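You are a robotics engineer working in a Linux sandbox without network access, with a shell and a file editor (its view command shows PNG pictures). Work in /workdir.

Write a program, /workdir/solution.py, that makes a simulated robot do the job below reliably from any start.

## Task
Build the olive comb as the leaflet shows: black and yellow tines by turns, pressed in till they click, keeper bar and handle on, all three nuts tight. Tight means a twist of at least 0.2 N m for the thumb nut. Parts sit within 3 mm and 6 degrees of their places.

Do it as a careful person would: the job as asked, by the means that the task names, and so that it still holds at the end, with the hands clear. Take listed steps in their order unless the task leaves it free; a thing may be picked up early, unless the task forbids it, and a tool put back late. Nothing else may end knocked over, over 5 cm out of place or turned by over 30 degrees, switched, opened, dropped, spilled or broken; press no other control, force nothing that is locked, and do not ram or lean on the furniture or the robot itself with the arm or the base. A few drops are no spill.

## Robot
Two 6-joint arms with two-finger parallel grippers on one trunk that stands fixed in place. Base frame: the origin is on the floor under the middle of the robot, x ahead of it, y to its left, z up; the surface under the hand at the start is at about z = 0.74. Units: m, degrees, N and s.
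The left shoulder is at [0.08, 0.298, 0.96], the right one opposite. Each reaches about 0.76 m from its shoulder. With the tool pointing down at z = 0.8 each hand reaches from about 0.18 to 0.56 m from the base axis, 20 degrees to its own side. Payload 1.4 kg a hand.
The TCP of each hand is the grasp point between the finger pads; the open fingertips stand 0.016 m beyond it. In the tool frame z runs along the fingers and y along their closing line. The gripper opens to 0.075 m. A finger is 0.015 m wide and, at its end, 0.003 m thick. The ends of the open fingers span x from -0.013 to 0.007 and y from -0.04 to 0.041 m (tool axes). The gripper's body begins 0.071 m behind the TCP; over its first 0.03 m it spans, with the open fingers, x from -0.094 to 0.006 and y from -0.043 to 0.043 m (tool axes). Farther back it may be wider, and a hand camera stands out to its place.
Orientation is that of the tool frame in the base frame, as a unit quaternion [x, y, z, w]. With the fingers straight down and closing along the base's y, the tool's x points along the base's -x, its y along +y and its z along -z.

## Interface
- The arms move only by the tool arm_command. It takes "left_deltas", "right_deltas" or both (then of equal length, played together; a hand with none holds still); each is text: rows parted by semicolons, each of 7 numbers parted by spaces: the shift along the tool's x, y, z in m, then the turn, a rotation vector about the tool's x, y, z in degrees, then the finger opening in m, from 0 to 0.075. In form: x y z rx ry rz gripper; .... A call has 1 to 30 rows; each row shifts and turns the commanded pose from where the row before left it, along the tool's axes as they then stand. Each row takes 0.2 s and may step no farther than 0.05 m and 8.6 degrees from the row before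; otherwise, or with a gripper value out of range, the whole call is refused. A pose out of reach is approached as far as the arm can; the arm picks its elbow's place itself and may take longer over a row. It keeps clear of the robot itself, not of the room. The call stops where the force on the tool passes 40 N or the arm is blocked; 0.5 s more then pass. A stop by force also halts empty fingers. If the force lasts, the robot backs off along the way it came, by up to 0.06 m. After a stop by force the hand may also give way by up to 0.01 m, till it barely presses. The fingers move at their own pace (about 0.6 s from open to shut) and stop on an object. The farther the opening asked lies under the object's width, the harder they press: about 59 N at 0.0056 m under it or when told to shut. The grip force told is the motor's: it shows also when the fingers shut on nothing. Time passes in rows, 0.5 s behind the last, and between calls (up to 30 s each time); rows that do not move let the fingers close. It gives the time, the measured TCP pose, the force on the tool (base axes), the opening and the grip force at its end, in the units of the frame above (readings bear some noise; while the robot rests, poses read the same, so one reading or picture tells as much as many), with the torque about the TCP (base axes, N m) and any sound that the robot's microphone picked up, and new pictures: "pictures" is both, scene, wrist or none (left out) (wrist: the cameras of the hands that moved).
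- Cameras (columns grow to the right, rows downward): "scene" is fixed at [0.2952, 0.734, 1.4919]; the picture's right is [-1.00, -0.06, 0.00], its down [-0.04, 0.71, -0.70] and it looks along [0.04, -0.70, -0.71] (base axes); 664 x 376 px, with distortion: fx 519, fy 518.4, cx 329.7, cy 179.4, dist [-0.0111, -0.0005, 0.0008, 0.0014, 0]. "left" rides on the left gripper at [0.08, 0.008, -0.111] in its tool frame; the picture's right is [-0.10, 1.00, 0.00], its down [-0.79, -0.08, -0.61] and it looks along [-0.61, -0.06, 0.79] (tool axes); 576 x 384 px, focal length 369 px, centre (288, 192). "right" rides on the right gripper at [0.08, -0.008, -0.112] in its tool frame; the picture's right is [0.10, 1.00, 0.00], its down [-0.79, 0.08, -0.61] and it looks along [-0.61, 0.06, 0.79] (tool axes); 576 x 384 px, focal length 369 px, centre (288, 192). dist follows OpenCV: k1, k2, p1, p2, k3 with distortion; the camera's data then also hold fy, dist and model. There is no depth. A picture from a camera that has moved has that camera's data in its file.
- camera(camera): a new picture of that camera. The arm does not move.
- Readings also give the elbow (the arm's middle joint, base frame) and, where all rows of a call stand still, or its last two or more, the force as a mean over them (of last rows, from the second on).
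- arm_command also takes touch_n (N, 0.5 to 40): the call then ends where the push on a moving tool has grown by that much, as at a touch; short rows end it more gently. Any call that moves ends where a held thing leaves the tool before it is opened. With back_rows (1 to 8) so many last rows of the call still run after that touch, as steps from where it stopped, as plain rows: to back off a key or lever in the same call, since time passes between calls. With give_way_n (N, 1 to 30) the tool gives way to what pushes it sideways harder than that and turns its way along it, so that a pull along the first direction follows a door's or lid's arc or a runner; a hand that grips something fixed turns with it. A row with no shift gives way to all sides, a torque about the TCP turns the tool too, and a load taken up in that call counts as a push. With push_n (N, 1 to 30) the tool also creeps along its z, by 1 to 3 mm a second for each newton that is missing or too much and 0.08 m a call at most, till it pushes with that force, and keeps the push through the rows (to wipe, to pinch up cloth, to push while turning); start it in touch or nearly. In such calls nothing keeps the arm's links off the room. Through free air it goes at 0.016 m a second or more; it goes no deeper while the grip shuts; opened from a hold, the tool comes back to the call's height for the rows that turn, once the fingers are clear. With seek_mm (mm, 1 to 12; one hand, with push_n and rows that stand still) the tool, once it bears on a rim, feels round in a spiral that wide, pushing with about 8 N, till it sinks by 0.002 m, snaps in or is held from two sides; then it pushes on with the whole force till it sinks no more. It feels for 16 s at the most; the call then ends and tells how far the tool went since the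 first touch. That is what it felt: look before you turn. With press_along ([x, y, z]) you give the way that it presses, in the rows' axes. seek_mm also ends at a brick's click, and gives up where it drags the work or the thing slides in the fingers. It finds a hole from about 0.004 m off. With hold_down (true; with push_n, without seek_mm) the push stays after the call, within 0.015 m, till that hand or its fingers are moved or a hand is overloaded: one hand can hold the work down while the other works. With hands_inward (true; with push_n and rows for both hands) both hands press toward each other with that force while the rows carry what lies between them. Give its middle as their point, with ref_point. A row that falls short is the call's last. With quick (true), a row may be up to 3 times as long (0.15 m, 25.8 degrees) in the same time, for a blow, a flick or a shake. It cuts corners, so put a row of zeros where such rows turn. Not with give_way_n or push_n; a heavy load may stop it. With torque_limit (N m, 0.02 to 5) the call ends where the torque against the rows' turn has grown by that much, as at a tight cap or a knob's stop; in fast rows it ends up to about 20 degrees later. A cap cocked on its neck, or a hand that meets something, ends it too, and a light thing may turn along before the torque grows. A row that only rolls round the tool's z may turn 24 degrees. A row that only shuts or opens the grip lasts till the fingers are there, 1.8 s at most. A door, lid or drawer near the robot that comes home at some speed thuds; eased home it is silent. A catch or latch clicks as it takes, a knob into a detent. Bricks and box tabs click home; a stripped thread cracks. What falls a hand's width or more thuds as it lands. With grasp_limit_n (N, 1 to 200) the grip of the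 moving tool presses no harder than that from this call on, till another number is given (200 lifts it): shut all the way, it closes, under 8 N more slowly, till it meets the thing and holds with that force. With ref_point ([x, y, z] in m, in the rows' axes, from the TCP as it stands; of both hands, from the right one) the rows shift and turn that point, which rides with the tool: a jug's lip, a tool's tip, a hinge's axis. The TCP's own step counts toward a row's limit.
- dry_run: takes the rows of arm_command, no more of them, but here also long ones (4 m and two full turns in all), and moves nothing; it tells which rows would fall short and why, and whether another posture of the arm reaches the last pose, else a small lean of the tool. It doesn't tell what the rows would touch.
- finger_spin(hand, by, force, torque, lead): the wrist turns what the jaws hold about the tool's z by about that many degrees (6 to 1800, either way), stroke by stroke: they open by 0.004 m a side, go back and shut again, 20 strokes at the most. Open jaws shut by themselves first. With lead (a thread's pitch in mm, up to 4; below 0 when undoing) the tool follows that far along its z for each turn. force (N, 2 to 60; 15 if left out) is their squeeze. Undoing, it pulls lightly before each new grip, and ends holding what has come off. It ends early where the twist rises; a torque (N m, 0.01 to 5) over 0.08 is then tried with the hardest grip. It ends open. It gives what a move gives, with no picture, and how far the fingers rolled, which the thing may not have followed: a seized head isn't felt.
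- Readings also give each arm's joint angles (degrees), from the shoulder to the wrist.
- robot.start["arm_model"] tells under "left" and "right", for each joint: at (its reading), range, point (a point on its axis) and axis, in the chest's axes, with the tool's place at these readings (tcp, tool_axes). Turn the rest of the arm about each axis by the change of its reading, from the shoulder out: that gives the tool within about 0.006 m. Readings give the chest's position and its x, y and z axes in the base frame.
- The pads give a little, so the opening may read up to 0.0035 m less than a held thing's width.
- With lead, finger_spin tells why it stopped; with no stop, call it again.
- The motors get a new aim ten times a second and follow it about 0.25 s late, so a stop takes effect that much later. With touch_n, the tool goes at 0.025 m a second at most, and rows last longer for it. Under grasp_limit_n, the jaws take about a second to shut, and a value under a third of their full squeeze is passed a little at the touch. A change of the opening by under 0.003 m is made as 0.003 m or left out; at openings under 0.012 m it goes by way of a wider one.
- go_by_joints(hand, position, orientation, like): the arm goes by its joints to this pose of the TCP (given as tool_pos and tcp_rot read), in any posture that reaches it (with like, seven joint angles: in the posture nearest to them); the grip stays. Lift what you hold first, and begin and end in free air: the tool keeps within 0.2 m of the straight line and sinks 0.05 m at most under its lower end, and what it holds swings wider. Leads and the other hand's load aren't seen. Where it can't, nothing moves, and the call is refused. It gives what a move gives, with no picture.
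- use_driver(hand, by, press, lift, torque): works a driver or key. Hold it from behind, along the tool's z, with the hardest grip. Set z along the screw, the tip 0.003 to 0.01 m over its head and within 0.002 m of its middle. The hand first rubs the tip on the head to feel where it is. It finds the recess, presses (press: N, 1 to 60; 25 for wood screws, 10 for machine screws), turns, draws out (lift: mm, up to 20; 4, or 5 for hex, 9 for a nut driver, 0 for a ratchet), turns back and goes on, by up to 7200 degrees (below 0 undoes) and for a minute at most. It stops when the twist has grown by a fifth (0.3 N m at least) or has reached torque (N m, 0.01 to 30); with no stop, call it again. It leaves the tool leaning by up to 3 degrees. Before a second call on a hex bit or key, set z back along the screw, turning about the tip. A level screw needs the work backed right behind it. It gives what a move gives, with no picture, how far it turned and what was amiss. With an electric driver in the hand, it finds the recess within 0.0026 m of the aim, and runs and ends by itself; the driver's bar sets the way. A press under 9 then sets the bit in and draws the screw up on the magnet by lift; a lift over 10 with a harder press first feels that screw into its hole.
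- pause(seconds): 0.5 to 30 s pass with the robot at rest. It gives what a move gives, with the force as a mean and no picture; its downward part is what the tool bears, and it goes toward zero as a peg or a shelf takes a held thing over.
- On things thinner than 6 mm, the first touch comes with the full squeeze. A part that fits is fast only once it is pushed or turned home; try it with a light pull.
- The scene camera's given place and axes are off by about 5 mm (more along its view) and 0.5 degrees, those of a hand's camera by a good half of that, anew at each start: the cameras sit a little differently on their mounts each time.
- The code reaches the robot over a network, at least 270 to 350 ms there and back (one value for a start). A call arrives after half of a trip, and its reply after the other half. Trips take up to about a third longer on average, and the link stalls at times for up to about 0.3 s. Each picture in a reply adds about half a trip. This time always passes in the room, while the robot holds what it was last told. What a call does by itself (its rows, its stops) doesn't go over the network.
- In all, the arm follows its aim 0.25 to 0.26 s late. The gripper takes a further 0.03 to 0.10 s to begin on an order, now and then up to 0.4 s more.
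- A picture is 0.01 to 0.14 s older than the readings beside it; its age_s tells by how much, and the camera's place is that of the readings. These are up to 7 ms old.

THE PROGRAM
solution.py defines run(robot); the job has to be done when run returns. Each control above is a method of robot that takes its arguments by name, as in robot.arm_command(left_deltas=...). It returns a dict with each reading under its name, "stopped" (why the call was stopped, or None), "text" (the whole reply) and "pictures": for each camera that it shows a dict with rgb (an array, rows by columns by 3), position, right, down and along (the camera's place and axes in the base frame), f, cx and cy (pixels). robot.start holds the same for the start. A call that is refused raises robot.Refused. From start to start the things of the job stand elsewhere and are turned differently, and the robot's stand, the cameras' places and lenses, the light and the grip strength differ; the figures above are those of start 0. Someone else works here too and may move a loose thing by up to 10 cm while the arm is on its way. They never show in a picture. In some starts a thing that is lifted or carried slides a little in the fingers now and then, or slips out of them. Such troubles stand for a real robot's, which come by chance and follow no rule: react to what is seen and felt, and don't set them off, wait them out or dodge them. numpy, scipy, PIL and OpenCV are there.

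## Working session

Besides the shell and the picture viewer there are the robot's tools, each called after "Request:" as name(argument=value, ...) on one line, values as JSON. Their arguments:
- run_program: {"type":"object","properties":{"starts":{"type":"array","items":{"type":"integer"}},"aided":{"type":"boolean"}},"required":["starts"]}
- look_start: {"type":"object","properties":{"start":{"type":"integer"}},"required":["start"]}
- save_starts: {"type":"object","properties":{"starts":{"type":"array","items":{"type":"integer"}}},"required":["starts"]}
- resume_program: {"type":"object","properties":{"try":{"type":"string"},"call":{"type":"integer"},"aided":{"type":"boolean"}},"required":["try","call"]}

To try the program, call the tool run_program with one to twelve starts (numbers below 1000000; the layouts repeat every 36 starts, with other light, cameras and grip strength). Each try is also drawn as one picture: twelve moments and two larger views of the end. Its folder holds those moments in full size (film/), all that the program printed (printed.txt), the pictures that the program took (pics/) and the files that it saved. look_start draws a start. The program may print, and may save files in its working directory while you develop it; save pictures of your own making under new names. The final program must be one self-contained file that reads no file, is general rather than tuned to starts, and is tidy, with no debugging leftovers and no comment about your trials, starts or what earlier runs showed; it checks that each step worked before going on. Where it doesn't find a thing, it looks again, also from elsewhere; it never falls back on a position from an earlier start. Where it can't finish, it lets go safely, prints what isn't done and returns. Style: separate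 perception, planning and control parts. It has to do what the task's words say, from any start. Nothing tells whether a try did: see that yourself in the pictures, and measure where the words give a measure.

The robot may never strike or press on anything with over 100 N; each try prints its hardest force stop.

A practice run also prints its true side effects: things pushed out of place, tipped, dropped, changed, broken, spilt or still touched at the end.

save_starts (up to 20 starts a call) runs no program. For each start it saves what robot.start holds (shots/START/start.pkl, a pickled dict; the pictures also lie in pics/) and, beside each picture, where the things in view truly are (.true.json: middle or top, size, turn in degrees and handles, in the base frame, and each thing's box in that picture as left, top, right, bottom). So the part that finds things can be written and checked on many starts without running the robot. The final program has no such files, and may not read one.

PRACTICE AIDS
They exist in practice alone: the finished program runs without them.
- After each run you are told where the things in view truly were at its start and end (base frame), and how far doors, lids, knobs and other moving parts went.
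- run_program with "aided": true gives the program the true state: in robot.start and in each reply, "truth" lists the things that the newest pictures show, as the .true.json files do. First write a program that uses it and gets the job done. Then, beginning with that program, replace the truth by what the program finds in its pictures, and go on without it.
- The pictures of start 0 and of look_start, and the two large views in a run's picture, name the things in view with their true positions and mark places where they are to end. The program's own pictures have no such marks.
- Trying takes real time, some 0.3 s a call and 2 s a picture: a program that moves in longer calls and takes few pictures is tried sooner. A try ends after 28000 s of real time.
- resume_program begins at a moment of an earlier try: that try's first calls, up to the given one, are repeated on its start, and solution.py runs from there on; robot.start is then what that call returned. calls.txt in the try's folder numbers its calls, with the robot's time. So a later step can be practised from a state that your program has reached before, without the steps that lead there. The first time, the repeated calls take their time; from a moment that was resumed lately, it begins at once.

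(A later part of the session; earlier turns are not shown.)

```bash
cd /workdir && cat src/c_perception.py | tail -n +331
```

```text
        joints, spare = solve_joints(inverse(ARM_BASE[side] @ nudge(errors[BASE])) @ tools
                                     @ inverse(nudge(errors[TOOL] + errors[LOCAL])))
        return joints - self.joint_errors(side, joints - errors[ZEROS]), spare

    # ---- filtering

    def twists(self, name):
        """How a thing or hand moves in the room with each entry of the state (6 x n)."""
        if name is None:
            return np.zeros((6, len(self.covariance)))
        if name not in SIDES:
            out = self.twists(self.parent[name])
            out[:, self.block[name]] = frame_twists(self.pose(name))
            return out
        frames = self.arm_frames(name, self.joints[name])
        hinges, tool = joint_twists(frames), frame_twists(frames[-1])
        out = self.twists(None)
        out[:, self.block[name]] = np.hstack([
            frame_twists(ARM_BASE[name] @ shift(*self.errors[name][:3])), hinges,
            hinges[:, 1:3] * sag_loads(self.joints[name]), tool, tool, hinges[:, :1]])
        return out

    def correct(self, change):
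        for side in SIDES:
            self.errors[side] = self.errors[side] + change[self.block[side]]
        for name in self.place:
            self.place[name] = self.place[name] @ nudge(change[self.block[name]])

    def expected_edges(self, view, names):
        """The edge points of these things that nothing hides from the view."""
        eye = self.eye(view.camera)
        spacing = (2.5 if view.camera == "scene" else 4) / view.focal[0]
        parts = []
        for name in names:
            frame, shape = self.pose(name), SHAPES[name]
            points, outward, edges = shape.outline((inverse(frame) @ eye)[:3, 3], spacing)
            parts.append((np.full(len(points), name), points, outward, shape.looks[edges],
                          shape.is_loop[edges], apply(frame, points), outward @ frame[:3, :3].T))
        columns = [np.concatenate(column) for column in zip(*parts)]
        keep = view.shows(view.pixels(apply(inverse(eye), columns[5])))
        owners, points, outward, looks, is_loop, spots, ways = (c[keep] for c in columns)
        keep = np.ones(len(spots), bool)
        distance = length(spots - eye[:3, 3])
        bodies = [(name, inverse(self.pose(name))) for name in (*self.things(), *SIDES)
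                  if name != view.camera]
        for pixels in (0.3, 2.5):
            aside = pixels * distance / view.focal[0]
            beside = spots + ways * aside[:, None]
            for name, to_body in bodies:
                share, look = self.shape(name).cast((to_body @ eye)[:3, 3], apply(to_body, beside))
                allowed = np.where(is_loop & (owners == name), 5 * MM + 2 * aside, MM + aside)
                keep &= (1 - share) * distance < allowed
                dark_on_dark = (looks == BLACK) & (name in SIDES)
                keep &= np.isinf(share) | ~((look == looks) | dark_on_dark)
        slack = np.where(looks == GREEN, NUT_LOBES, 0.15 * MM) * view.focal[0] / distance
        return Edges(owners[keep], points[keep], outward[keep], looks[keep], slack[keep])

    def project(self, view, edges):
        """The edges' pixels and normals, and how the state moves them along these normals."""
        eye = self.eye(view.camera)
        spots, ways = np.zeros_like(edges.points), np.zeros_like(edges.points)
        groups = [(str(name), edges.owners == name) for name in np.unique(edges.owners)]
        for name, own in groups:
            frame = self.pose(name)
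            spots[own] = apply(frame, edges.points[own])
            ways[own] = edges.outward[own] @ frame[:3, :3].T
        seen = apply(inverse(eye), spots)
        normals = unit((ways @ eye[:3, :3])[:, :2])
        pulls = np.c_[normals, -(normals * seen[:, :2]).sum(1) / seen[:, 2]]
        pulls = (pulls * view.focal[0] / seen[:, 2:]) @ eye[:3, :3].T
        wrenches = np.c_[pulls, np.cross(spots, pulls)]
        slopes, of_camera = np.zeros((len(spots), len(self.covariance))), self.twists(view.camera)
        for name, own in groups:
            slopes[own] = wrenches[own] @ (self.twists(name) - of_camera)
        return view.pixels(seen), normals, slopes

    def absorb(self, slopes, misses, weights, so_far):
        """One step of the iterated update. Returns the whole change and the covariance after it."""
        weighted = slopes.T * weights
        after = np.linalg.solve(np.eye(len(so_far)) + self.covariance @ (weighted @ slopes),
                                self.covariance)
        total = after @ (weighted @ (misses + slopes @ so_far))
        self.correct(total - so_far)
        return total, (after + after.T) / 2

    def fit(self, view, names, like=None):
        """Update the state from the edges of these things. Returns a Match for each of them.

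        With `like`, another world, the search for the edges begins where that one has them.
        """
        matches = {name: Match() for name in names}
        change = np.zeros(len(self.covariance))
        edges = (like or self).expected_edges(view, names)
        if len(edges.points) < 8:
            return matches
        if like:
            goal = like.project(view, edges)[0]
            for _ in range(3):
                pixels, normals, slopes = self.project(view, edges)
                change, _ = self.absorb(slopes, ((goal - pixels) * normals).sum(1),
                                        np.full(len(goal), 0.3 / len(goal)), change)
        pixels, normals, slopes = self.project(view, edges)
        doubt = np.sqrt(((slopes @ self.covariance) * slopes).sum(1).clip(0))
        widest = np.clip(3 * doubt, 3, 6 if view.camera == "scene" else 22)
        for stage, share in enumerate((1, 0.7, 0.4, 0.22, 0.1, 0)):
            if stage == 3:
                edges, old = self.expected_edges(view, names), edges
                if len(edges.points) < 8:
                    return matches
                of_thing = {name: widest[old.owners == name].max(initial=3) for name in names}
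                widest = np.array([of_thing[name] for name in edges.owners])
                pixels, normals, slopes = self.project(view, edges)
            reach = 1.8 + 1.5 * edges.slack + (widest - 2) * share
            offsets, found = view.find_edges(pixels, normals, edges.looks, reach)
            found &= (reach < 9) | ~np.isin(edges.looks, (CREASE, DARK))    # these come in rows
            goal = pixels + normals * offsets[:, None]
            for softness in (0.7, 0.4, 0.3):
                misses = ((goal - pixels) * normals).sum(1)
                weights = found / (1 + (misses / (softness * reach))**2)**2 / (0.6 * reach)**2
                change, after = self.absorb(slopes, misses, weights, change)
                pixels, normals, slopes = self.project(view, edges)
        self.covariance = after
        shown = found & (abs(((goal - pixels) * normals).sum(1)) < 1.4 + edges.slack)
        for name in names:
            own = edges.owners == name
            matches[name] = Match(int(own.sum()), int(shown[own].sum()))
        return matches


# =============================================================================================
# Perception: finding things
# =============================================================================================

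WORK_AREA = ((0.15, 0.9), (-0.8, 0.65))
JUST_FOUND = spread(40, 0.1, 0.02, 15)
NUDGED = spread(8, 0, 0, 4)
TOUCHED = spread(1.5, 0, 0, 0.6)
SEATED = spread(0.3, 0.2, 0.3, 0)
GRIPPED = np.array([0.7 * MM, 0.2 * MM, 0.7 * MM, 0.3 * DEG, 0.8 * DEG, 0.3 * DEG])
SLID = np.array([4 * MM, 0, 4 * MM, 0, 8 * DEG, 0])


def probes_of(world, name):
    """The colour probes of a thing and its riders, in the thing's frame."""
    return [(apply(world.relative(member, name), points), look, weight)
            for member in world.family(name) for points, look, weight in SHAPES[member].probes]


def likely_poses(world, view, name, area, count):
    """The poses on the table, within an area, at which the colours speak for the thing."""
    probes = probes_of(world, name)
    (points, look, _), lying = probes[0], LYING[name]
    step = 4 * MM if name in TINES else 8 * MM
    middle = apply(lying, points).mean(0)
    spots = np.array(grid(np.arange(*area[0], step), np.arange(*area[1], step),
                          [TABLE_Z + middle[2]]))
    widened = cv2.dilate(np.maximum(view.maps[look], 0.45 * view.hidden), np.ones((5, 5)))
    strength = view.lookup(widened, view.pixels(apply(inverse(view.eye), spots)))
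    order = np.argsort(-strength)[:2500]
    spots = spots[order[strength[order] > 0.4]]
    if not len(spots):
        return []
    yaw_step = (360 if name in NUTS else 6) * DEG
    about_middle = shift(-middle[0], -middle[1]) @ lying

    def score(places):
        return view.colour_score(probes, on_table(*places.T) @ about_middle)

    places = np.array([(x, y, yaw) for x, y, _ in spots for yaw in np.arange(0, 6.28, yaw_step)])
    scores = score(places)
    steps = np.array(grid(*[np.linspace(-1, 1, 5)] * 3)) * [step, step, yaw_step % (2 * np.pi)]
    found = []
    while len(found) < count and scores.max() > 0.25:
        best = places[scores.argmax()]
        scores[(length(places[:, :2] - best[:2]) < 25 * MM)
               & (abs(wrap(places[:, 2] - best[2])) < 30 * DEG)] = -1
        for scale in (1, 0.4):
            near = score(best + scale * steps)
            best = best + scale * steps[near >= near.max() - 0.01].mean(0)
        found.append((near.max(), on_table(*best) @ about_middle))
    return sorted(found, key=lambda item: -item[0])


def fitted(world, view, name, rounds):
    """A fork of the world with a thing and its riders fitted to the view, and how they match."""
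    trial = None
    for _ in range(rounds):
        like, trial = trial, world.fork()
        match = sum(trial.fit(view, trial.family(name), like).values(), Match())
    return trial, match


def is_sound(name, match):
    return match.share > 0.6 and match.shown >= (10 if name in (*NUTS, *TINES) else 30)


def displacement(name, before, after):
    """How far a thing's corners have moved between two poses, at most."""
    return length(apply(after - before, SHAPES[name].corners)).max()


def track(world, view, name):
    """Bring a thing's pose up to date, also if it was nudged or has slid in the fingers.

    Tells whether it shows about where it should, or None if the view leaves that open.
    """
    trial, match = fitted(world, view, name, 2)
    if match.share < 0.85:
        loose, parent = world.fork(), world.parent[name]
        if parent in SIDES:
            loose.loosen_about(name, world.pose(parent), SLID)
        else:
            loose.jostle(name, NUDGED)
        other, better = fitted(loose, view, name, 3)
        if better.share > match.share + 0.08:
            trial, match = other, better
    if is_sound(name, match):
        world.adopt(trial)
        return True
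    return False if match.expected >= 20 and match.share < 0.3 else None


def height_over_seat(world, view, name, seat):
    """How far above its seat on the head a part shows, or None if it does not show there."""
    loose = world.fork()
    loose.put(name, seat, SEATED + spread(0, 4, 0 if name in NUTS else 1, 0), "head")
    trial, match = fitted(loose, view, name, 3)
    heights = apply(trial.place[name] - seat, SHAPES[name].corners)[:, 2]
    return heights.max() if is_sound(name, match) else None


def candidates(world, views, name, area):
    """Likely poses of a thing on the table, the best first, but for those of the other nuts."""
    taken = [world.pose(nut)[:2, 3] for nut in NUTS
             if name in NUTS and nut != name and nut in world.place]
    found = [item for view in views
             for item in likely_poses(world, view, name, area, 3 + len(taken))]
    return [place for score, place in sorted(found, key=lambda item: -item[0])
            if score > (0.7 if name in NUTS else 0.5)
            and all(length(place[:2, 3] - spot) > 22 * MM for spot in taken)]


def recognise(world, view, name, near):
    """Search the view for a thing that lies on the table somewhere near a spot."""
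    fits = []
    for place in candidates(world, [view], name, [(x - 0.14, x + 0.14) for x in near[:2]]):
        trial = world.fork()
        trial.put(name, place)
        trial.jostle(name, JUST_FOUND)
        trial, match = fitted(trial, view, name, 3)
        if is_sound(name, match):
            fits.append((match.shown / (match.expected + 10) - length(place[:3, 3] - near), trial))
    if fits:
        world.adopt(max(fits, key=lambda item: item[0])[1])
    return bool(fits)


def find_leaflet(world, view):
    """Note the leaflet, which faces the robot from behind the head, to keep clear of it."""
    world.put("leaflet", np.eye(4))
    area = ((world.pose("head")[0, 3], 1.1), WORK_AREA[1])
    places = [place for score, place in likely_poses(world, view, "leaflet", area, 5)
              if score > 0.4 and place[0, 1] > 0.7]
    world.forget("leaflet")
    if places:
        world.put("leaflet", places[0])
```

```bash
cd /workdir && cat src/d_planning.py src/e_grips.py
```

```text
# =============================================================================================
# Planning: reach, room and paths
# =============================================================================================

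OPEN = 75 * MM
TRAVEL_Z = TABLE_Z + 130 * MM   # only the leaflet stands higher
LIFT = 20 * MM                  # a way between things begins and ends straight up by this much


def bearing(side, point):
    """The heading from an arm's base to a point."""
    return np.arctan2(point[1] - ARM_BASE[side][1, 3], point[0] - ARM_BASE[side][0, 3])


def nearer_side(point):
    return min(SIDES, key=lambda side: length(point[:2] - ARM_BASE[side][:2, 3]))


def effort(world, side, tools, reserve=3 * MM):
    """How awkward tool poses are for an arm; infinite at its limits or near the robot's body."""
    joints, spare = world.joints_for(side, tools)
    camera = apply(tools, CAMERA_MOUNT[side][None, :3, 3])[..., 0, :]
    possible = ((spare > reserve) & ((joints > JOINT_LOW) & (joints < JOINT_HIGH)).all(-1)
                & ((camera[..., 0] > 0.19) | (camera[..., 2] > 0.95))
                & (length(camera[..., :2] - ARM_BASE[side][:2, 3]) > 0.11))
    cost = (3 * ramp(spare, 30 * MM, 0)**2 + 0.3 * (joints[..., 4] / (30 * DEG))**2
            + 0.2 * (joints[..., 5] / (60 * DEG))**2)
    return np.where(possible, cost, np.inf)


def in_reach(world, side, tools, reserve):
    return np.isfinite(effort(world, side, tools, reserve))


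def obstacles(world, without=()):
    """Points on all the things but these."""
    return np.vstack([apply(world.pose(name), SHAPES[name].cloud) for name in world.things()
                      if name not in without] + [np.zeros((1, 3))])


def room(shape, frame, points, enough=15 * MM):
    """How far a shape at this pose keeps from these points, up to what is enough."""
    local = apply(inverse(frame), points)
    near = (local > shape.corners.min(0) - enough) & (local < shape.corners.max(0) + enough)
    return shape.distance(local[near.all(1)]).min(initial=enough)


def is_clear(world, side, tools, margin=12 * MM):
    """Whether a hand and its load keep away from all other things at all these tool poses."""
    bodies = [(world.shape(name), world.relative(name, side)) for name in world.family(side)]
    points = obstacles(world, world.family(side))
    return all(room(shape, tool @ place, points, margin) >= margin
               for tool in tools for shape, place in bodies)


def raised(world, side, tool, height):
    """The tool pose lifted till hand and load are above a height, and drawn in till in reach."""
    bulk = np.vstack([apply(world.relative(name, side), world.shape(name).corners)
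                      for name in world.family(side)])
    tool = shift(z=max(0, height - apply(tool, bulk)[:, 2].min())) @ tool
    inward = unit(ARM_BASE[side][:2, 3] - tool[:2, 3])
    tools = np.array([shift(*(inward * drawn * MM)) @ tool
                      for drawn in sorted(range(-120, 121, 3), key=abs)])
    return tools[in_reach(world, side, tools, 2 * MM).argmax()]


def straight_path(world, side, start, goal):
    """The joint readings along a straight way, without those at its start."""
    way = max(length(goal[:3, 3] - start[:3, 3]),
              0.15 * length(rotation_vector(inverse(start) @ goal)))
    shares = np.linspace(0, 1, int(way / (4 * MM)) + 2)[1:]
    return world.joints_for(side, between(start, goal, shares))[0]


def travel_path(world, side, goal, least):
    """The joint readings along three legs: up, across at the lowest clear height, and down."""
    def climb(tool, height):
        top = raised(world, side, tool, height)[2, 3] - tool[2, 3]
        top = max(top, 0 if is_clear(world, side, [tool]) else LIFT)
        return [raised(world, side, shift(z=z) @ tool, 0) for z in np.linspace(0, top, 8)]

    for height in [*np.arange(least, TRAVEL_Z, 20 * MM), TRAVEL_Z, TRAVEL_Z + 60 * MM]:
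        up, down = climb(world.pose(side), height), climb(goal, height)[::-1]
        ends = world.joints_for(side, np.array([up[-1], down[0]]))[0]
        count = int(abs(ends[1] - ends[0]).max() / (3 * DEG)) + 3
        across = [raised(world, side, world.arm_frames(side, joints)[-1], height)
                  for joints in np.linspace(*ends, count)]
        if is_clear(world, side, across):
            break
    return [world.joints_for(side, np.array(leg))[0] for leg in (up[1:], across, [*down[:-1], goal])]


def paced(path, stride):
    """Postures along a path, at most a stride of the tool apart, easing in and out."""
    tools = np.array([link_frames(joints)[-1] for joints in path])
    steps = inverse(tools[:-1]) @ tools[1:]
    passed = np.r_[0, np.cumsum(np.maximum(length(steps[:, :3, 3]),
                                           0.3 * length(rotation_vector(steps))) + 1e-9)]
    for count in itertools.count(1):
        rank = np.arange(count)
        strides = stride * np.minimum(1, np.minimum(0.3 * (rank + 1), 0.1 * (count - rank)**1.5))
        if strides.sum() >= passed[-1]:
            marks = np.cumsum(strides) * passed[-1] / strides.sum()
            return np.transpose([np.interp(marks, passed, column) for column in path.T])


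def viewpoint(world, side, point, distance, roll=0.0):
    """A tool pose from which the hand's camera sees a point past the fingers, or None."""
    for farther, lean in itertools.product((0, 0.05, 0.1, 0.16, 0.24), (0, 12, -12, 24, 36, -24)):
        sight = CAMERA_MOUNT[side] @ shift(*(unit(np.array([0, -0.3, 1])) * (distance + farther)))
        tool = (shift(*point) @ leaning(bearing(side, point) + roll, lean * DEG)
                @ shift(*-sight[:3, 3]))
        if (tool[2, 3] > TRAVEL_Z + 20 * MM and in_reach(world, side, tool, 20 * MM)
                and is_clear(world, side, [tool], 30 * MM)):
            return raised(world, side, tool, TRAVEL_Z)
    return None


def stand_off(world, side, tool, back, aside=0.0):
    """A clear tool pose short of this one, from which the camera sees where the tool will go."""
    towards_base = np.sign((ARM_BASE[side][:3, 3] - tool[:3, 3]) @ tool[:3, 1])
    for distance in np.arange(back, 0.2, 15 * MM):
        off = raised(world, side, tool @ shift(y=aside * towards_base, z=-distance), 0)
        if is_clear(world, side, [off]):
            break
    return off


def parking(side):
    outward = np.sign(ARM_BASE[side][1, 3])
    return shift(0.2, outward * 0.5, 1.0) @ leaning(outward * 55 * DEG, 0)


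# =============================================================================================
# Planning: grips
# =============================================================================================

TAKING, LEAVING = 16 * MM, 9 * MM       # how much wider than a thing the fingers open


@dataclass(frozen=True)
class Step:
    """A part and its seat in the head's frame."""
    name: str
    seat: np.ndarray
    rise: float         # how far above the seat it begins to engage
    enough: float       # nearer to the seat than this, it has found its way


class Grips:
    """The ways to hold a thing: tool poses in its frame, for each grip and each turn about its z
    that leaves the thing alike."""

    def __init__(self, shape, turns, grips):
        grips = [(tool, width, *rest) for tool, width, *rest in grips
                 if room(hand_shape(round((width + LEAVING) / MM)), tool, shape.cloud) > 2 * MM]
        self.turns = np.array([turn(z=2 * np.pi * i / turns) for i in range(turns)])
        tools, self.widths, self.costs, self.for_fitting = map(np.array, zip(*grips))
        self.tools = self.turns @ tools[:, None]


def grips_at(points, width, depth, headings, leans, best_lean=0, cost=0.0):
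    """Grips whose pads meet the thing beside a point, `depth` beyond the TCP (mm, degrees).

    Those that lean much serve only to fetch a thing from afar, and not to fit it.
    """
    return [(shift(*np.array(point) * MM) @ leaning(heading * DEG, lean * DEG)
             @ shift(z=-depth * MM), width * MM, cost + ((lean - best_lean) / 40)**2,
             lean - best_lean < 25)
            for point, heading, lean in grid(points, headings, leans)]


def tine_grips(height):
    """Grips for a tine that stands, and for one that has fallen."""
    fallen = [(0, 0, 32)]
    return (grips_at([(0, 0, height)], 9.4, 3, [0], (6, 14, 22, 30, 38, 46), 22)
            + grips_at(fallen, 9.4, 14.5, [0], (56, 125, 138), 90, 2)
            + grips_at(fallen, 9.4, 12.5, [0], (70, 90, 110), 90, 2)
            + grips_at(fallen, 9.4, 14.5, [0], (-42, -55), -60, 3)
            + grips_at(fallen, 9.4, 12.5, [0], (-70, -90), -90, 2))


LEANS = (-10, 0, 10, 20, 30, 40, 48)
BLOCKS = [(143, 0, 21), (-143, 0, 21)]
GRIPS = {name: Grips(SHAPES[name], turns, grips) for name, turns, grips in [
    ("head", 1, grips_at([(0, -73, 10)], 32, 10.5, (90, -90), LEANS)
     + grips_at([(0, -80, 12.5)], 32, 13, [90], [53], cost=1)
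     + grips_at(BLOCKS, 25, 10.5, (0, 180), LEANS, cost=2)
     + grips_at(BLOCKS, 31, 10.5, (90, -90), LEANS, cost=2)
     + grips_at([(0, 0, 18.5)], 18.2, 11.5, (0, 180), (-10, 0, 10, 20, 30))),
    ("bar", 2, grips_at([(0, 0, 6.5)], 24, 11.5, [0], (-6, 0, 6, 12))
     + grips_at([(0, 0, 6.5)], 24, 14, [0], (24, 36, 46))),
    ("handle", 1, grips_at([(0, 22, 13), (0, 0, 13)], 26, 7, (90, -90), LEANS, 6)),
    *[(name, 24, grips_at([(0, 0, 11.5)], 27, 9.5, [0], LEANS, 10)
       + grips_at([(0, 0, 12.5)], 27, 13, [0], [53], 10)) for name in NUTS],
    *[(name, 24, tine_grips(40 if colour == YELLOW else 56)) for name, colour in TINES.items()]]}


def crowding(name, place, points, wider):
    """What the nearness of points and table costs each way to hold a thing: [grip, turn]."""
    grips = GRIPS[name]
    points = points[length(points - place[:3, 3]) < 0.35]
    clear = np.zeros(grips.tools.shape[:2])
    for grip, tools in enumerate(place @ grips.tools):
        hand = hand_shape(round(grips.widths[grip] / MM), round(wider / MM))
        over_table = apply(tools, hand.corners)[..., 2].min(1) > TABLE_Z
        for index in np.flatnonzero(over_table & (abs(tools[:, 2, 1]) < 0.3)):
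            clear[grip, index] = room(hand, tools[index], points)
    return np.where(clear > 2 * MM, 3 * ramp(clear, 10 * MM, 0)**2, np.inf)


def hold_costs(world, name, places, crowded, rise=0.0):
    """What it costs to hold a thing at these places and above them: [place, side, grip, turn]."""
    grips = GRIPS[name]
    costs = np.full((len(places), len(SIDES), *crowded.shape), np.inf, np.float32)
    free = np.isfinite(crowded) & (grips.for_fitting[:, None] | (rise == 0))
    tools = places[:, None] @ grips.tools[free]
    own = (crowded + grips.costs[:, None] / 2)[free]
    for index, side in enumerate(SIDES):
        costs[:, index, free] = own + np.max([effort(world, side, shift(z=z) @ tools)
                                              for z in {0.0, rise}], 0)
    return costs


def costs_at(world, name, place, wider, rise=0.0):
    """What it costs to hold a thing at one place among the other things: [side, grip, turn]."""
    crowded = crowding(name, place, obstacles(moved(world, name, place), [name]), wider)
    return hold_costs(world, name, place[None], crowded, rise)[0]


def cheapest(costs):
    """The index of the least cost, or None if all are infinite."""
    return np.unravel_index(costs.argmin(), costs.shape) if np.isfinite(costs).any() else None


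def plan_grip(world, name, target, rise=0.0):
    """The (side, grip, turn) with which to take a thing that is to go to a target, or None."""
    leaving = costs_at(world, name, target, LEAVING, rise).min(-1, keepdims=True)
    return cheapest(costs_at(world, name, world.pose(name), TAKING) + leaving)


STROKES = {8: 0.0, 4: 2.5}      # a stroke's length in turns of a nut's grips, and its cost


def stroke_costs(holding):
    """From the costs of holding a nut, those of turning it clockwise: [..., stroke]."""
    return np.stack([cost + np.max([np.roll(holding, i, -1) for i in range(count + 1)], 0)
                     for count, cost in STROKES.items()], -1)


def plan_stroke(world, name, seat):
    """The side, the first hold and the angle of a stroke that turns a nut, or None."""
    choice = cheapest(stroke_costs(costs_at(world, name, seat, LEAVING)))
    if choice is None:
        return None
    side, grip, first, stroke = choice
    return SIDES[side], GRIPS[name].tools[grip, first], list(STROKES)[stroke] * 15 * DEG


# =============================================================================================
# Planning: places on the table
# =============================================================================================

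FINGER_ROOM = 25 * MM


def moved(world, name, place, parent=None):
    """The world as it will be with a thing in another place."""
    then = world.fork()
    then.put(name, place, parent=parent)
    return then


def foreseen(world, station, steps):
    """The world as it will be with the head at a station and these steps done."""
    then = moved(world, "head", station)
    for step in steps:
        then.put(step.name, step.seat, parent="head")
    return then


def footprint(name, place=np.eye(4)):
    return thinned(apply(place, SHAPES[name].cloud) * [1, 1, 0], 12 * MM)


def gaps(world, names, places, points):
    """How far, seen from above, points keep from these things at each of their places."""
    under = [footprint(name, world.pose(name)) for name in names if name in world.place]
    tree = cKDTree(np.vstack(under + [np.zeros((1, 3))])[:, :2])
    return tree.query(apply(places, points)[..., :2], distance_upper_bound=0.08)[0].min(-1)


def overhang(world, places, points):
    """How far points reach beyond what is known to be table, at each of their places."""
    spots = apply(places, points)[..., :2]
    return np.maximum(world.table[0] - spots, spots - world.table[1]).max((-1, -2))


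def table_places(world, name, spacing, yaws):
    """Places all over the table at which a thing would be well supported."""
    xs, ys = (np.arange(low, high, spacing) for low, high in zip(*world.table))
    places = on_table(*np.transpose(grid(xs, ys, yaws))) @ LYING[name]
    return places[overhang(world, places, 0.9 * footprint(name)) < 0]


def station_costs(world, places, steps):
    """The places at which the head could stand for these steps, and what each of them costs."""
    here, outline = world.pose("head"), footprint("head")
    costs = (4.0 * (places != here).any((1, 2)) + 3 * length(places[:, :2, 3] - here[:2, 3])
             + 0.5 * abs(wrap(yaw_of(places) - yaw_of(here))))
    if world.parent["handle"] == "head" or "handle" in [step.name for step in steps]:
        outline = np.vstack([outline, footprint("handle", HANDLE_SEAT)])
        costs[overhang(world, places, apply(HANDLE_SEAT, np.array([[0, 20 * MM, 0]]))) > 0] = np.inf
    for name, least, enough in (("rack", 12 * MM, 40 * MM), ("leaflet", 20 * MM, 70 * MM)):
        gap = gaps(world, [name], places, outline)
        costs += np.where(gap > least, 2 * ramp(gap, enough, least), np.inf)
    places, costs = places[np.isfinite(costs)], costs[np.isfinite(costs)]
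    for name in world.loose_parts():
        costs += 1.5 * (gaps(world, [name], places, outline) < FINGER_ROOM)

    def holding(name, seat, others, rise):
        crowded = crowding(name, here @ seat, obstacles(others, set(SHAPES) - set(
            others.family("head")) | {name}), LEAVING)
        return hold_costs(world, name, places @ seat, crowded, rise)

    for index in sorted(range(len(steps)), key=lambda i: GRIPS[steps[i].name].tools.size):
        step = steps[index]
        best = np.argsort(costs)[:min(np.isfinite(costs).sum(),
                                      2000000 // GRIPS[step.name].tools.size)]
        places, costs = places[best], costs[best]
        held = holding(step.name, step.seat, foreseen(world, here, steps[:index]), step.rise)
        if step.name in NUTS:
            held = stroke_costs(held).min(-1)
        if world.parent[step.name] == "rack":
            taken = costs_at(world, step.name, world.pose(step.name), TAKING)
            held = (held + taken.min(-1, keepdims=True)) / 3
        costs = costs + held.min((1, 2, 3))
    taken = costs_at(world, "head", here, TAKING)
    moving = (holding("head", np.eye(4), world, 0.0) + taken).min((1, 2, 3))
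    costs = costs + (places != here).any((1, 2)) * np.minimum(moving / 2, 6)
    return places[np.isfinite(costs)], costs[np.isfinite(costs)]


def stations(world, steps):
    """Places for the head, each with the first steps that it is good for; the best come first."""
    places = np.concatenate([world.pose("head")[None],
                             table_places(world, "head", 20 * MM, np.arange(0, 360, 10) * DEG)])
    breaks = [i for i, step in enumerate(steps) if step.name in ("bar", "handle") and i > 0]
    for count in sorted({len(steps), *breaks, 1}, reverse=True):
        good, costs = station_costs(world, places, steps[:count])
        for index in np.argsort(costs)[[i for i in (0, 1, 3, 8, 20, 50) if i < len(costs)]]:
            yield good[index], steps[:count]


def halt(world, then, name, onward):
    """A free place to which a thing can go now, and from which it can go on later, or None.

    `then` is the later world, and `onward` what each side and grip will cost at the far end.
    """
    yaws = [0] if name in NUTS else np.arange(0, 360, 20) * DEG
    places = table_places(world, name, 25 * MM, yaws)
    others = set(SHAPES) - set(world.family(name))
    gap = np.min([gaps(state, others, places, SHAPES[name].cloud[::5]) for state in (world, then)],
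                 0)
    places, gap = places[gap > FINGER_ROOM], gap[gap > FINGER_ROOM]
    alone = crowding(name, on_table(0, 0, 0) @ LYING[name], np.zeros((1, 3)), TAKING)
    there = hold_costs(world, name, places, alone).min(-1)
    taken = costs_at(world, name, world.pose(name), TAKING).min(-1)
    costs = ((there + taken).min((1, 2)) + (there + onward).min((1, 2))
             + 2 * ramp(gap, 80 * MM, 0) + length(places[:, :3, 3] - world.pose(name)[:3, 3]))
    for _ in range(12):
        if not np.isfinite(costs).any():
            break
        place = places[costs.argmin()]
        costs[length(places[:, :3, 3] - place[:3, 3]) < 40 * MM] += 1
        later = costs_at(then, name, place, TAKING).min(-1) + onward
        if cheapest(later) and plan_grip(world, name, place):
            return place
    return None


def plan_arrangement(world, steps):
    """The (thing, place) moves after which as many of these steps as may be are within reach."""
    for station, served in stations(world, steps):
        moves = moves_for(world.fork(), station, served)
        if moves is not None:
            return moves
    raise Trouble(f"the {steps[0].name} cannot be brought to its place")


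def moves_for(world, station, steps):
    """The moves that take the head to a station and have the parts at hand there, or None."""
    moves, names = [], [step.name for step in steps]
    for name in dict.fromkeys([names[0], *world.loose_parts()]):
        index = names.index(name) if name in names else len(names)
        then, onward = foreseen(world, station, steps[:index]), 0.0
        if name in names:
            seat = station @ steps[index].seat
            onward = costs_at(then, name, seat, LEAVING, steps[index].rise).min(-1)
            if not cheapest(onward) or (name in NUTS and not plan_stroke(then, name, seat)):
                return None
        if world.parent[name] == "head":
            continue
        place = world.pose(name)
        at_hand = name not in names or cheapest(costs_at(then, name, place, TAKING).min(-1) + onward)
        if at_hand and gaps(then, then.family("head"), place, SHAPES[name].cloud) > 15 * MM:
            continue
        moves.append((name, halt(world, then, name, onward)))
        if moves[-1][1] is None:
            return None
        world.put(*moves[-1])
    if (station == world.pose("head")).all():
        return moves
    if not plan_grip(world, "head", station):
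        onward = costs_at(world, "head", station, LEAVING).min(-1)
        moves.append(("head", halt(world, world, "head", onward)))
        if moves[-1][1] is None:
            return None
    return moves + [("head", station)]


def leaflet_steps(world):
    """The parts in the leaflet's order. Of like parts, the one nearest the head comes first."""
    def nearest_first(names):
        return sorted(names, key=lambda name: length(world.relative(name, "head")[:3, 3]))

    def onto(name, stud):
        return Step(name, shift(stud.x, stud.y, stud.seat), stud.top - stud.seat, 10 * MM)

    steps = [Step(name, shift(x, 0, SOCKET_TOP), TINE_PEG, 6.5 * MM)
             for colour, sockets in ((YELLOW, SOCKET_X[1::2]), (BLACK, SOCKET_X[::2]))
             for name, x in zip(nearest_first(t for t in TINES if TINES[t] == colour), sockets)]
    nuts = nearest_first(NUTS)
    bar = Step("bar", BAR_SEAT, SOCKET_TOP + TINE_HEIGHT[BLACK] - BAR_SEAT[2, 3], 4 * MM)
    handle = Step("handle", HANDLE_SEAT, HANDLE_STUD.top - 7 * MM, 4 * MM)
    return [*steps, bar, *map(onto, nuts, BAR_STUDS), handle, onto(nuts[-1], HANDLE_STUD)]
```

```bash
cd /workdir && cat src/f_control.py
```

```text
# =============================================================================================
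# Control
# =============================================================================================

STIFFNESS = np.array([80, 80, 80, 40, 10, 10.0])    # N m per radian that a joint is off its aim
FULL_GRIP = 200


class Lead:
    """Learns how far each joint's aim has to be ahead of the posture that is wanted: by a bias that
    wanders, and by the joint's friction, the way that it last moved."""

    def __init__(self):
        self.way = np.zeros(6)
        self.terms = np.tile([0.0, 1.0], (6, 1))
        self.covariance = np.tile(np.diag([0.5 * DEG, 0.5])**2, (6, 1, 1))

    def factors(self, joints):
        friction = np.array([0.12, 0.05 + 0.035 * abs(sag_loads(joints)[0]), 0.15, 0.1, 0.15, 0.2])
        return np.c_[np.ones(6), self.way * friction * DEG]

    def aims(self, now, path):
        out = []
        for joints in path:
            moving = abs(joints - now) > 0.04 * DEG
            self.way = np.where(moving, np.sign(joints - now), self.way)
            now = np.where(moving, joints, now)
            out.append(joints + (self.terms * self.factors(joints)).sum(1))
        return out

    def doubt(self, angle):
        self.covariance[:, 0, 0] += angle**2

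    def learn(self, wanted, reached):
        factors = self.factors(wanted)
        shared = np.einsum("nij,nj->ni", self.covariance, factors)
        gain = shared / ((shared * factors).sum(1, keepdims=True) + (0.08 * DEG)**2)
        self.covariance -= gain[:, :, None] * shared[:, None]
        self.terms = np.clip(self.terms + gain * np.clip(wanted - reached, -DEG, DEG)[:, None],
                             [-3 * DEG, 0], [3 * DEG, 3])


def rows_through(aims, quick):
    """The shifts and turns that lead from aim to aim, none of them longer than a row may be."""
    rows = []
    for start, end in itertools.pairwise(link_frames(joints)[-1] for joints in aims):
        step = inverse(start) @ end
        size = max(length(step[:3, 3]) / 0.049, length(rotation_vector(step)) / (8.55 * DEG))
        tools = between(start, end, np.linspace(0, 1, int(size / (3 if quick else 1)) + 2))
        steps = inverse(tools[:-1]) @ tools[1:]
        rows += list(np.c_[steps[:, :3, 3], rotation_vector(steps) / DEG])
    return rows


class Arms:
    """Turns joint paths into rows, and hands the readings on to the world."""

    def __init__(self, robot, world):
        self.robot, self.world = robot, world
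        self.reply = None
        self.take_readings(robot.start)
        self.aim = dict(world.joints)
        self.lead = {side: Lead() for side in SIDES}
        self.opening = dict.fromkeys(SIDES, OPEN)
        self.clicks = 0

    def take_readings(self, reply):
        self.reply = reply
        for side in SIDES:
            angles = np.delete(reply[f"{side}_joint angles"], 2)
            coarse = link_frames((angles - READING_ZEROS) * READING_SIGNS[side] * DEG)[-1]
            rotation = Rotation.from_quat(reply[f"{side}_tcp_rot"]).as_matrix() + coarse[:3, :3]
            tool = from_axes(rotation.T, reply[f"{side}_tool_pos"])
            self.world.read_arm(side, solve_joints(inverse(ARM_BASE[side]) @ tool)[0],
                                reply[f"{side}_finger_gap"])

    def view(self, camera):
        view = View(camera, self.robot.camera(camera=camera)["pictures"][camera])
        if camera in SIDES:
            view.hide_fingers(self.world.mount[camera], self.world.gap[camera])
        view.classify(self.world.eye(camera))
        return view

    def play(self, side, aims, **options):
        """Send an arm through these aims. Tells whether nothing stopped it."""
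        rows = rows_through([self.aim[side], *aims], options.get("quick"))
        for first in range(0, len(rows), 30):
            text = "; ".join(" ".join(f"{value:.6f}" for value in (*row, self.opening[side]))
                             for row in rows[first:first + 30])
            self.take_readings(self.robot.arm_command(**{f"{side}_deltas": text}, **options))
            self.clicks += any(sound in self.reply["text"] for sound in ("snap", "click"))
            if self.reply["stopped"] or "out of reach" in self.reply["text"]:
                self.aim[side] = self.world.joints[side]
                self.lead[side].terms[:, 0] = 0
                self.lead[side].doubt(0.5 * DEG)
                self.mind_load(side)
                return False
        self.aim[side] = aims[-1]
        self.mind_load(side)
        return True

    def mind_load(self, side):
        name = self.world.held(side)
        if name and self.world.gap[side] < 0.5 * GRIPS[name].widths.min():
            x, y, _ = self.world.pose(name)[:3, 3]
            self.world.put(name, on_table(x, y, 0) @ LYING[name])
            raise Lost(name)

    def follow(self, side, path, free=True, **options):
        """Play a path. If it ends in free air, learn from the miss."""
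        start, lead = self.world.joints[side], self.lead[side]
        lead.doubt((0.06 + 0.4 * length(path[-1] - start)) * DEG)
        arrived = self.play(side, lead.aims(start, path), **options)
        if arrived and free:
            lead.learn(path[-1], self.world.joints[side])
        return arrived

    def check(self, side, goal):
        lowest = apply(goal, self.world.shape(side).corners)[:, 2].min()
        if lowest < TABLE_Z - 6 * MM or not in_reach(self.world, side, goal, 0):
            raise Trouble(f"the {side} arm cannot go where it should")

    def park(self, side):
        if length(self.world.pose(side)[:3, 3] - parking(side)[:3, 3]) > 60 * MM:
            self.travel(side, parking(side), alone=False)

    def travel(self, side, goal, least=TRAVEL_Z, alone=True):
        """Go over the things to a pose, no lower than a height, with the other arm out of the way."""
        self.check(side, goal)
        if alone:
            self.park(OTHER[side])
        path = [self.world.joints[side]]
        for leg, stride in zip(travel_path(self.world, side, goal, least), (24, 38, 16)):
            if abs(leg[-1] - path[-1]).max() > 0.02 * DEG:
                path += list(paced(np.vstack([path[-1], leg]), stride * MM))
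        if not self.follow(side, path[1:] or path):
            raise Trouble(f"the {side} arm was stopped on its way")

    def glide(self, side, goal, stride=8 * MM, **options):
        """Move the tool in a straight line."""
        self.check(side, goal)
        path = straight_path(self.world, side, self.world.pose(side), goal)
        return self.follow(side, paced(np.vstack([self.world.joints[side], path]), stride), **options)

    def miss(self, side, goal, point=np.zeros(3)):
        """How far a point that rides with the tool is from where it would be at a goal."""
        return (apply(self.world.pose(side), point[None]) - apply(goal, point[None]))[0]

    def settle(self, side, goal, within, point=np.zeros(3)):
        """Bring the tool to a pose, till a point that rides with it is where it should be."""
        for _ in range(5):
            if length(self.miss(side, goal, point) * [1, 1, 0.4]) < within:
                break
            self.glide(side, goal)

    def touch_down(self, side):
        """Let the tool sink till it, or what it holds, meets something."""
        tool = self.world.pose(side)
        self.glide(side, shift(z=TABLE_Z + 22 * MM - tool[2, 3]) @ tool, free=False, touch_n=6)

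    def set_fingers(self, side, opening, squeeze=FULL_GRIP):
        self.opening[side] = opening
        self.lead[side].doubt(0.2 * DEG)        # the load may change
        self.play(side, [self.aim[side]] * 2, grasp_limit_n=squeeze)

    def leverage(self, side, joints, point):
        """How far the aim has to be ahead for each newton of a push down at a point."""
        twists, down = joint_twists(self.world.arm_frames(side, joints)), np.array([0, 0, -1.0])
        return twists.T @ np.r_[down, np.cross(point, down)] / STIFFNESS

    def press(self, side, point, force):
        """Push straight down at a point and ease off again."""
        ahead = force * self.leverage(side, self.world.joints[side], point)
        shares = (0.15, 0.3, 0.45, 0.6, 0.75, 0.9, 1, 1, 1, 0.75, 0.5, 0.25, 0.1, 0)
        self.play(side, [self.aim[side] + share * ahead for share in shares])

    def bear_down(self, side, tools, point, forces, **options):
        """Go through tool poses, and push down at a point with a force for each of them."""
        path = self.world.joints_for(side, np.array(tools))[0]
        aims = self.lead[side].aims(self.world.joints[side], path)
        return self.play(side, [aim + force * self.leverage(side, joints, point)
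                                for aim, joints, force in zip(aims, path, forces)], **options)

    def twist(self, side):
        """The torque (N m) with which the hand twists what it holds, clockwise from above."""
        return self.reply[f"{side}_ft_torque"][2]
```

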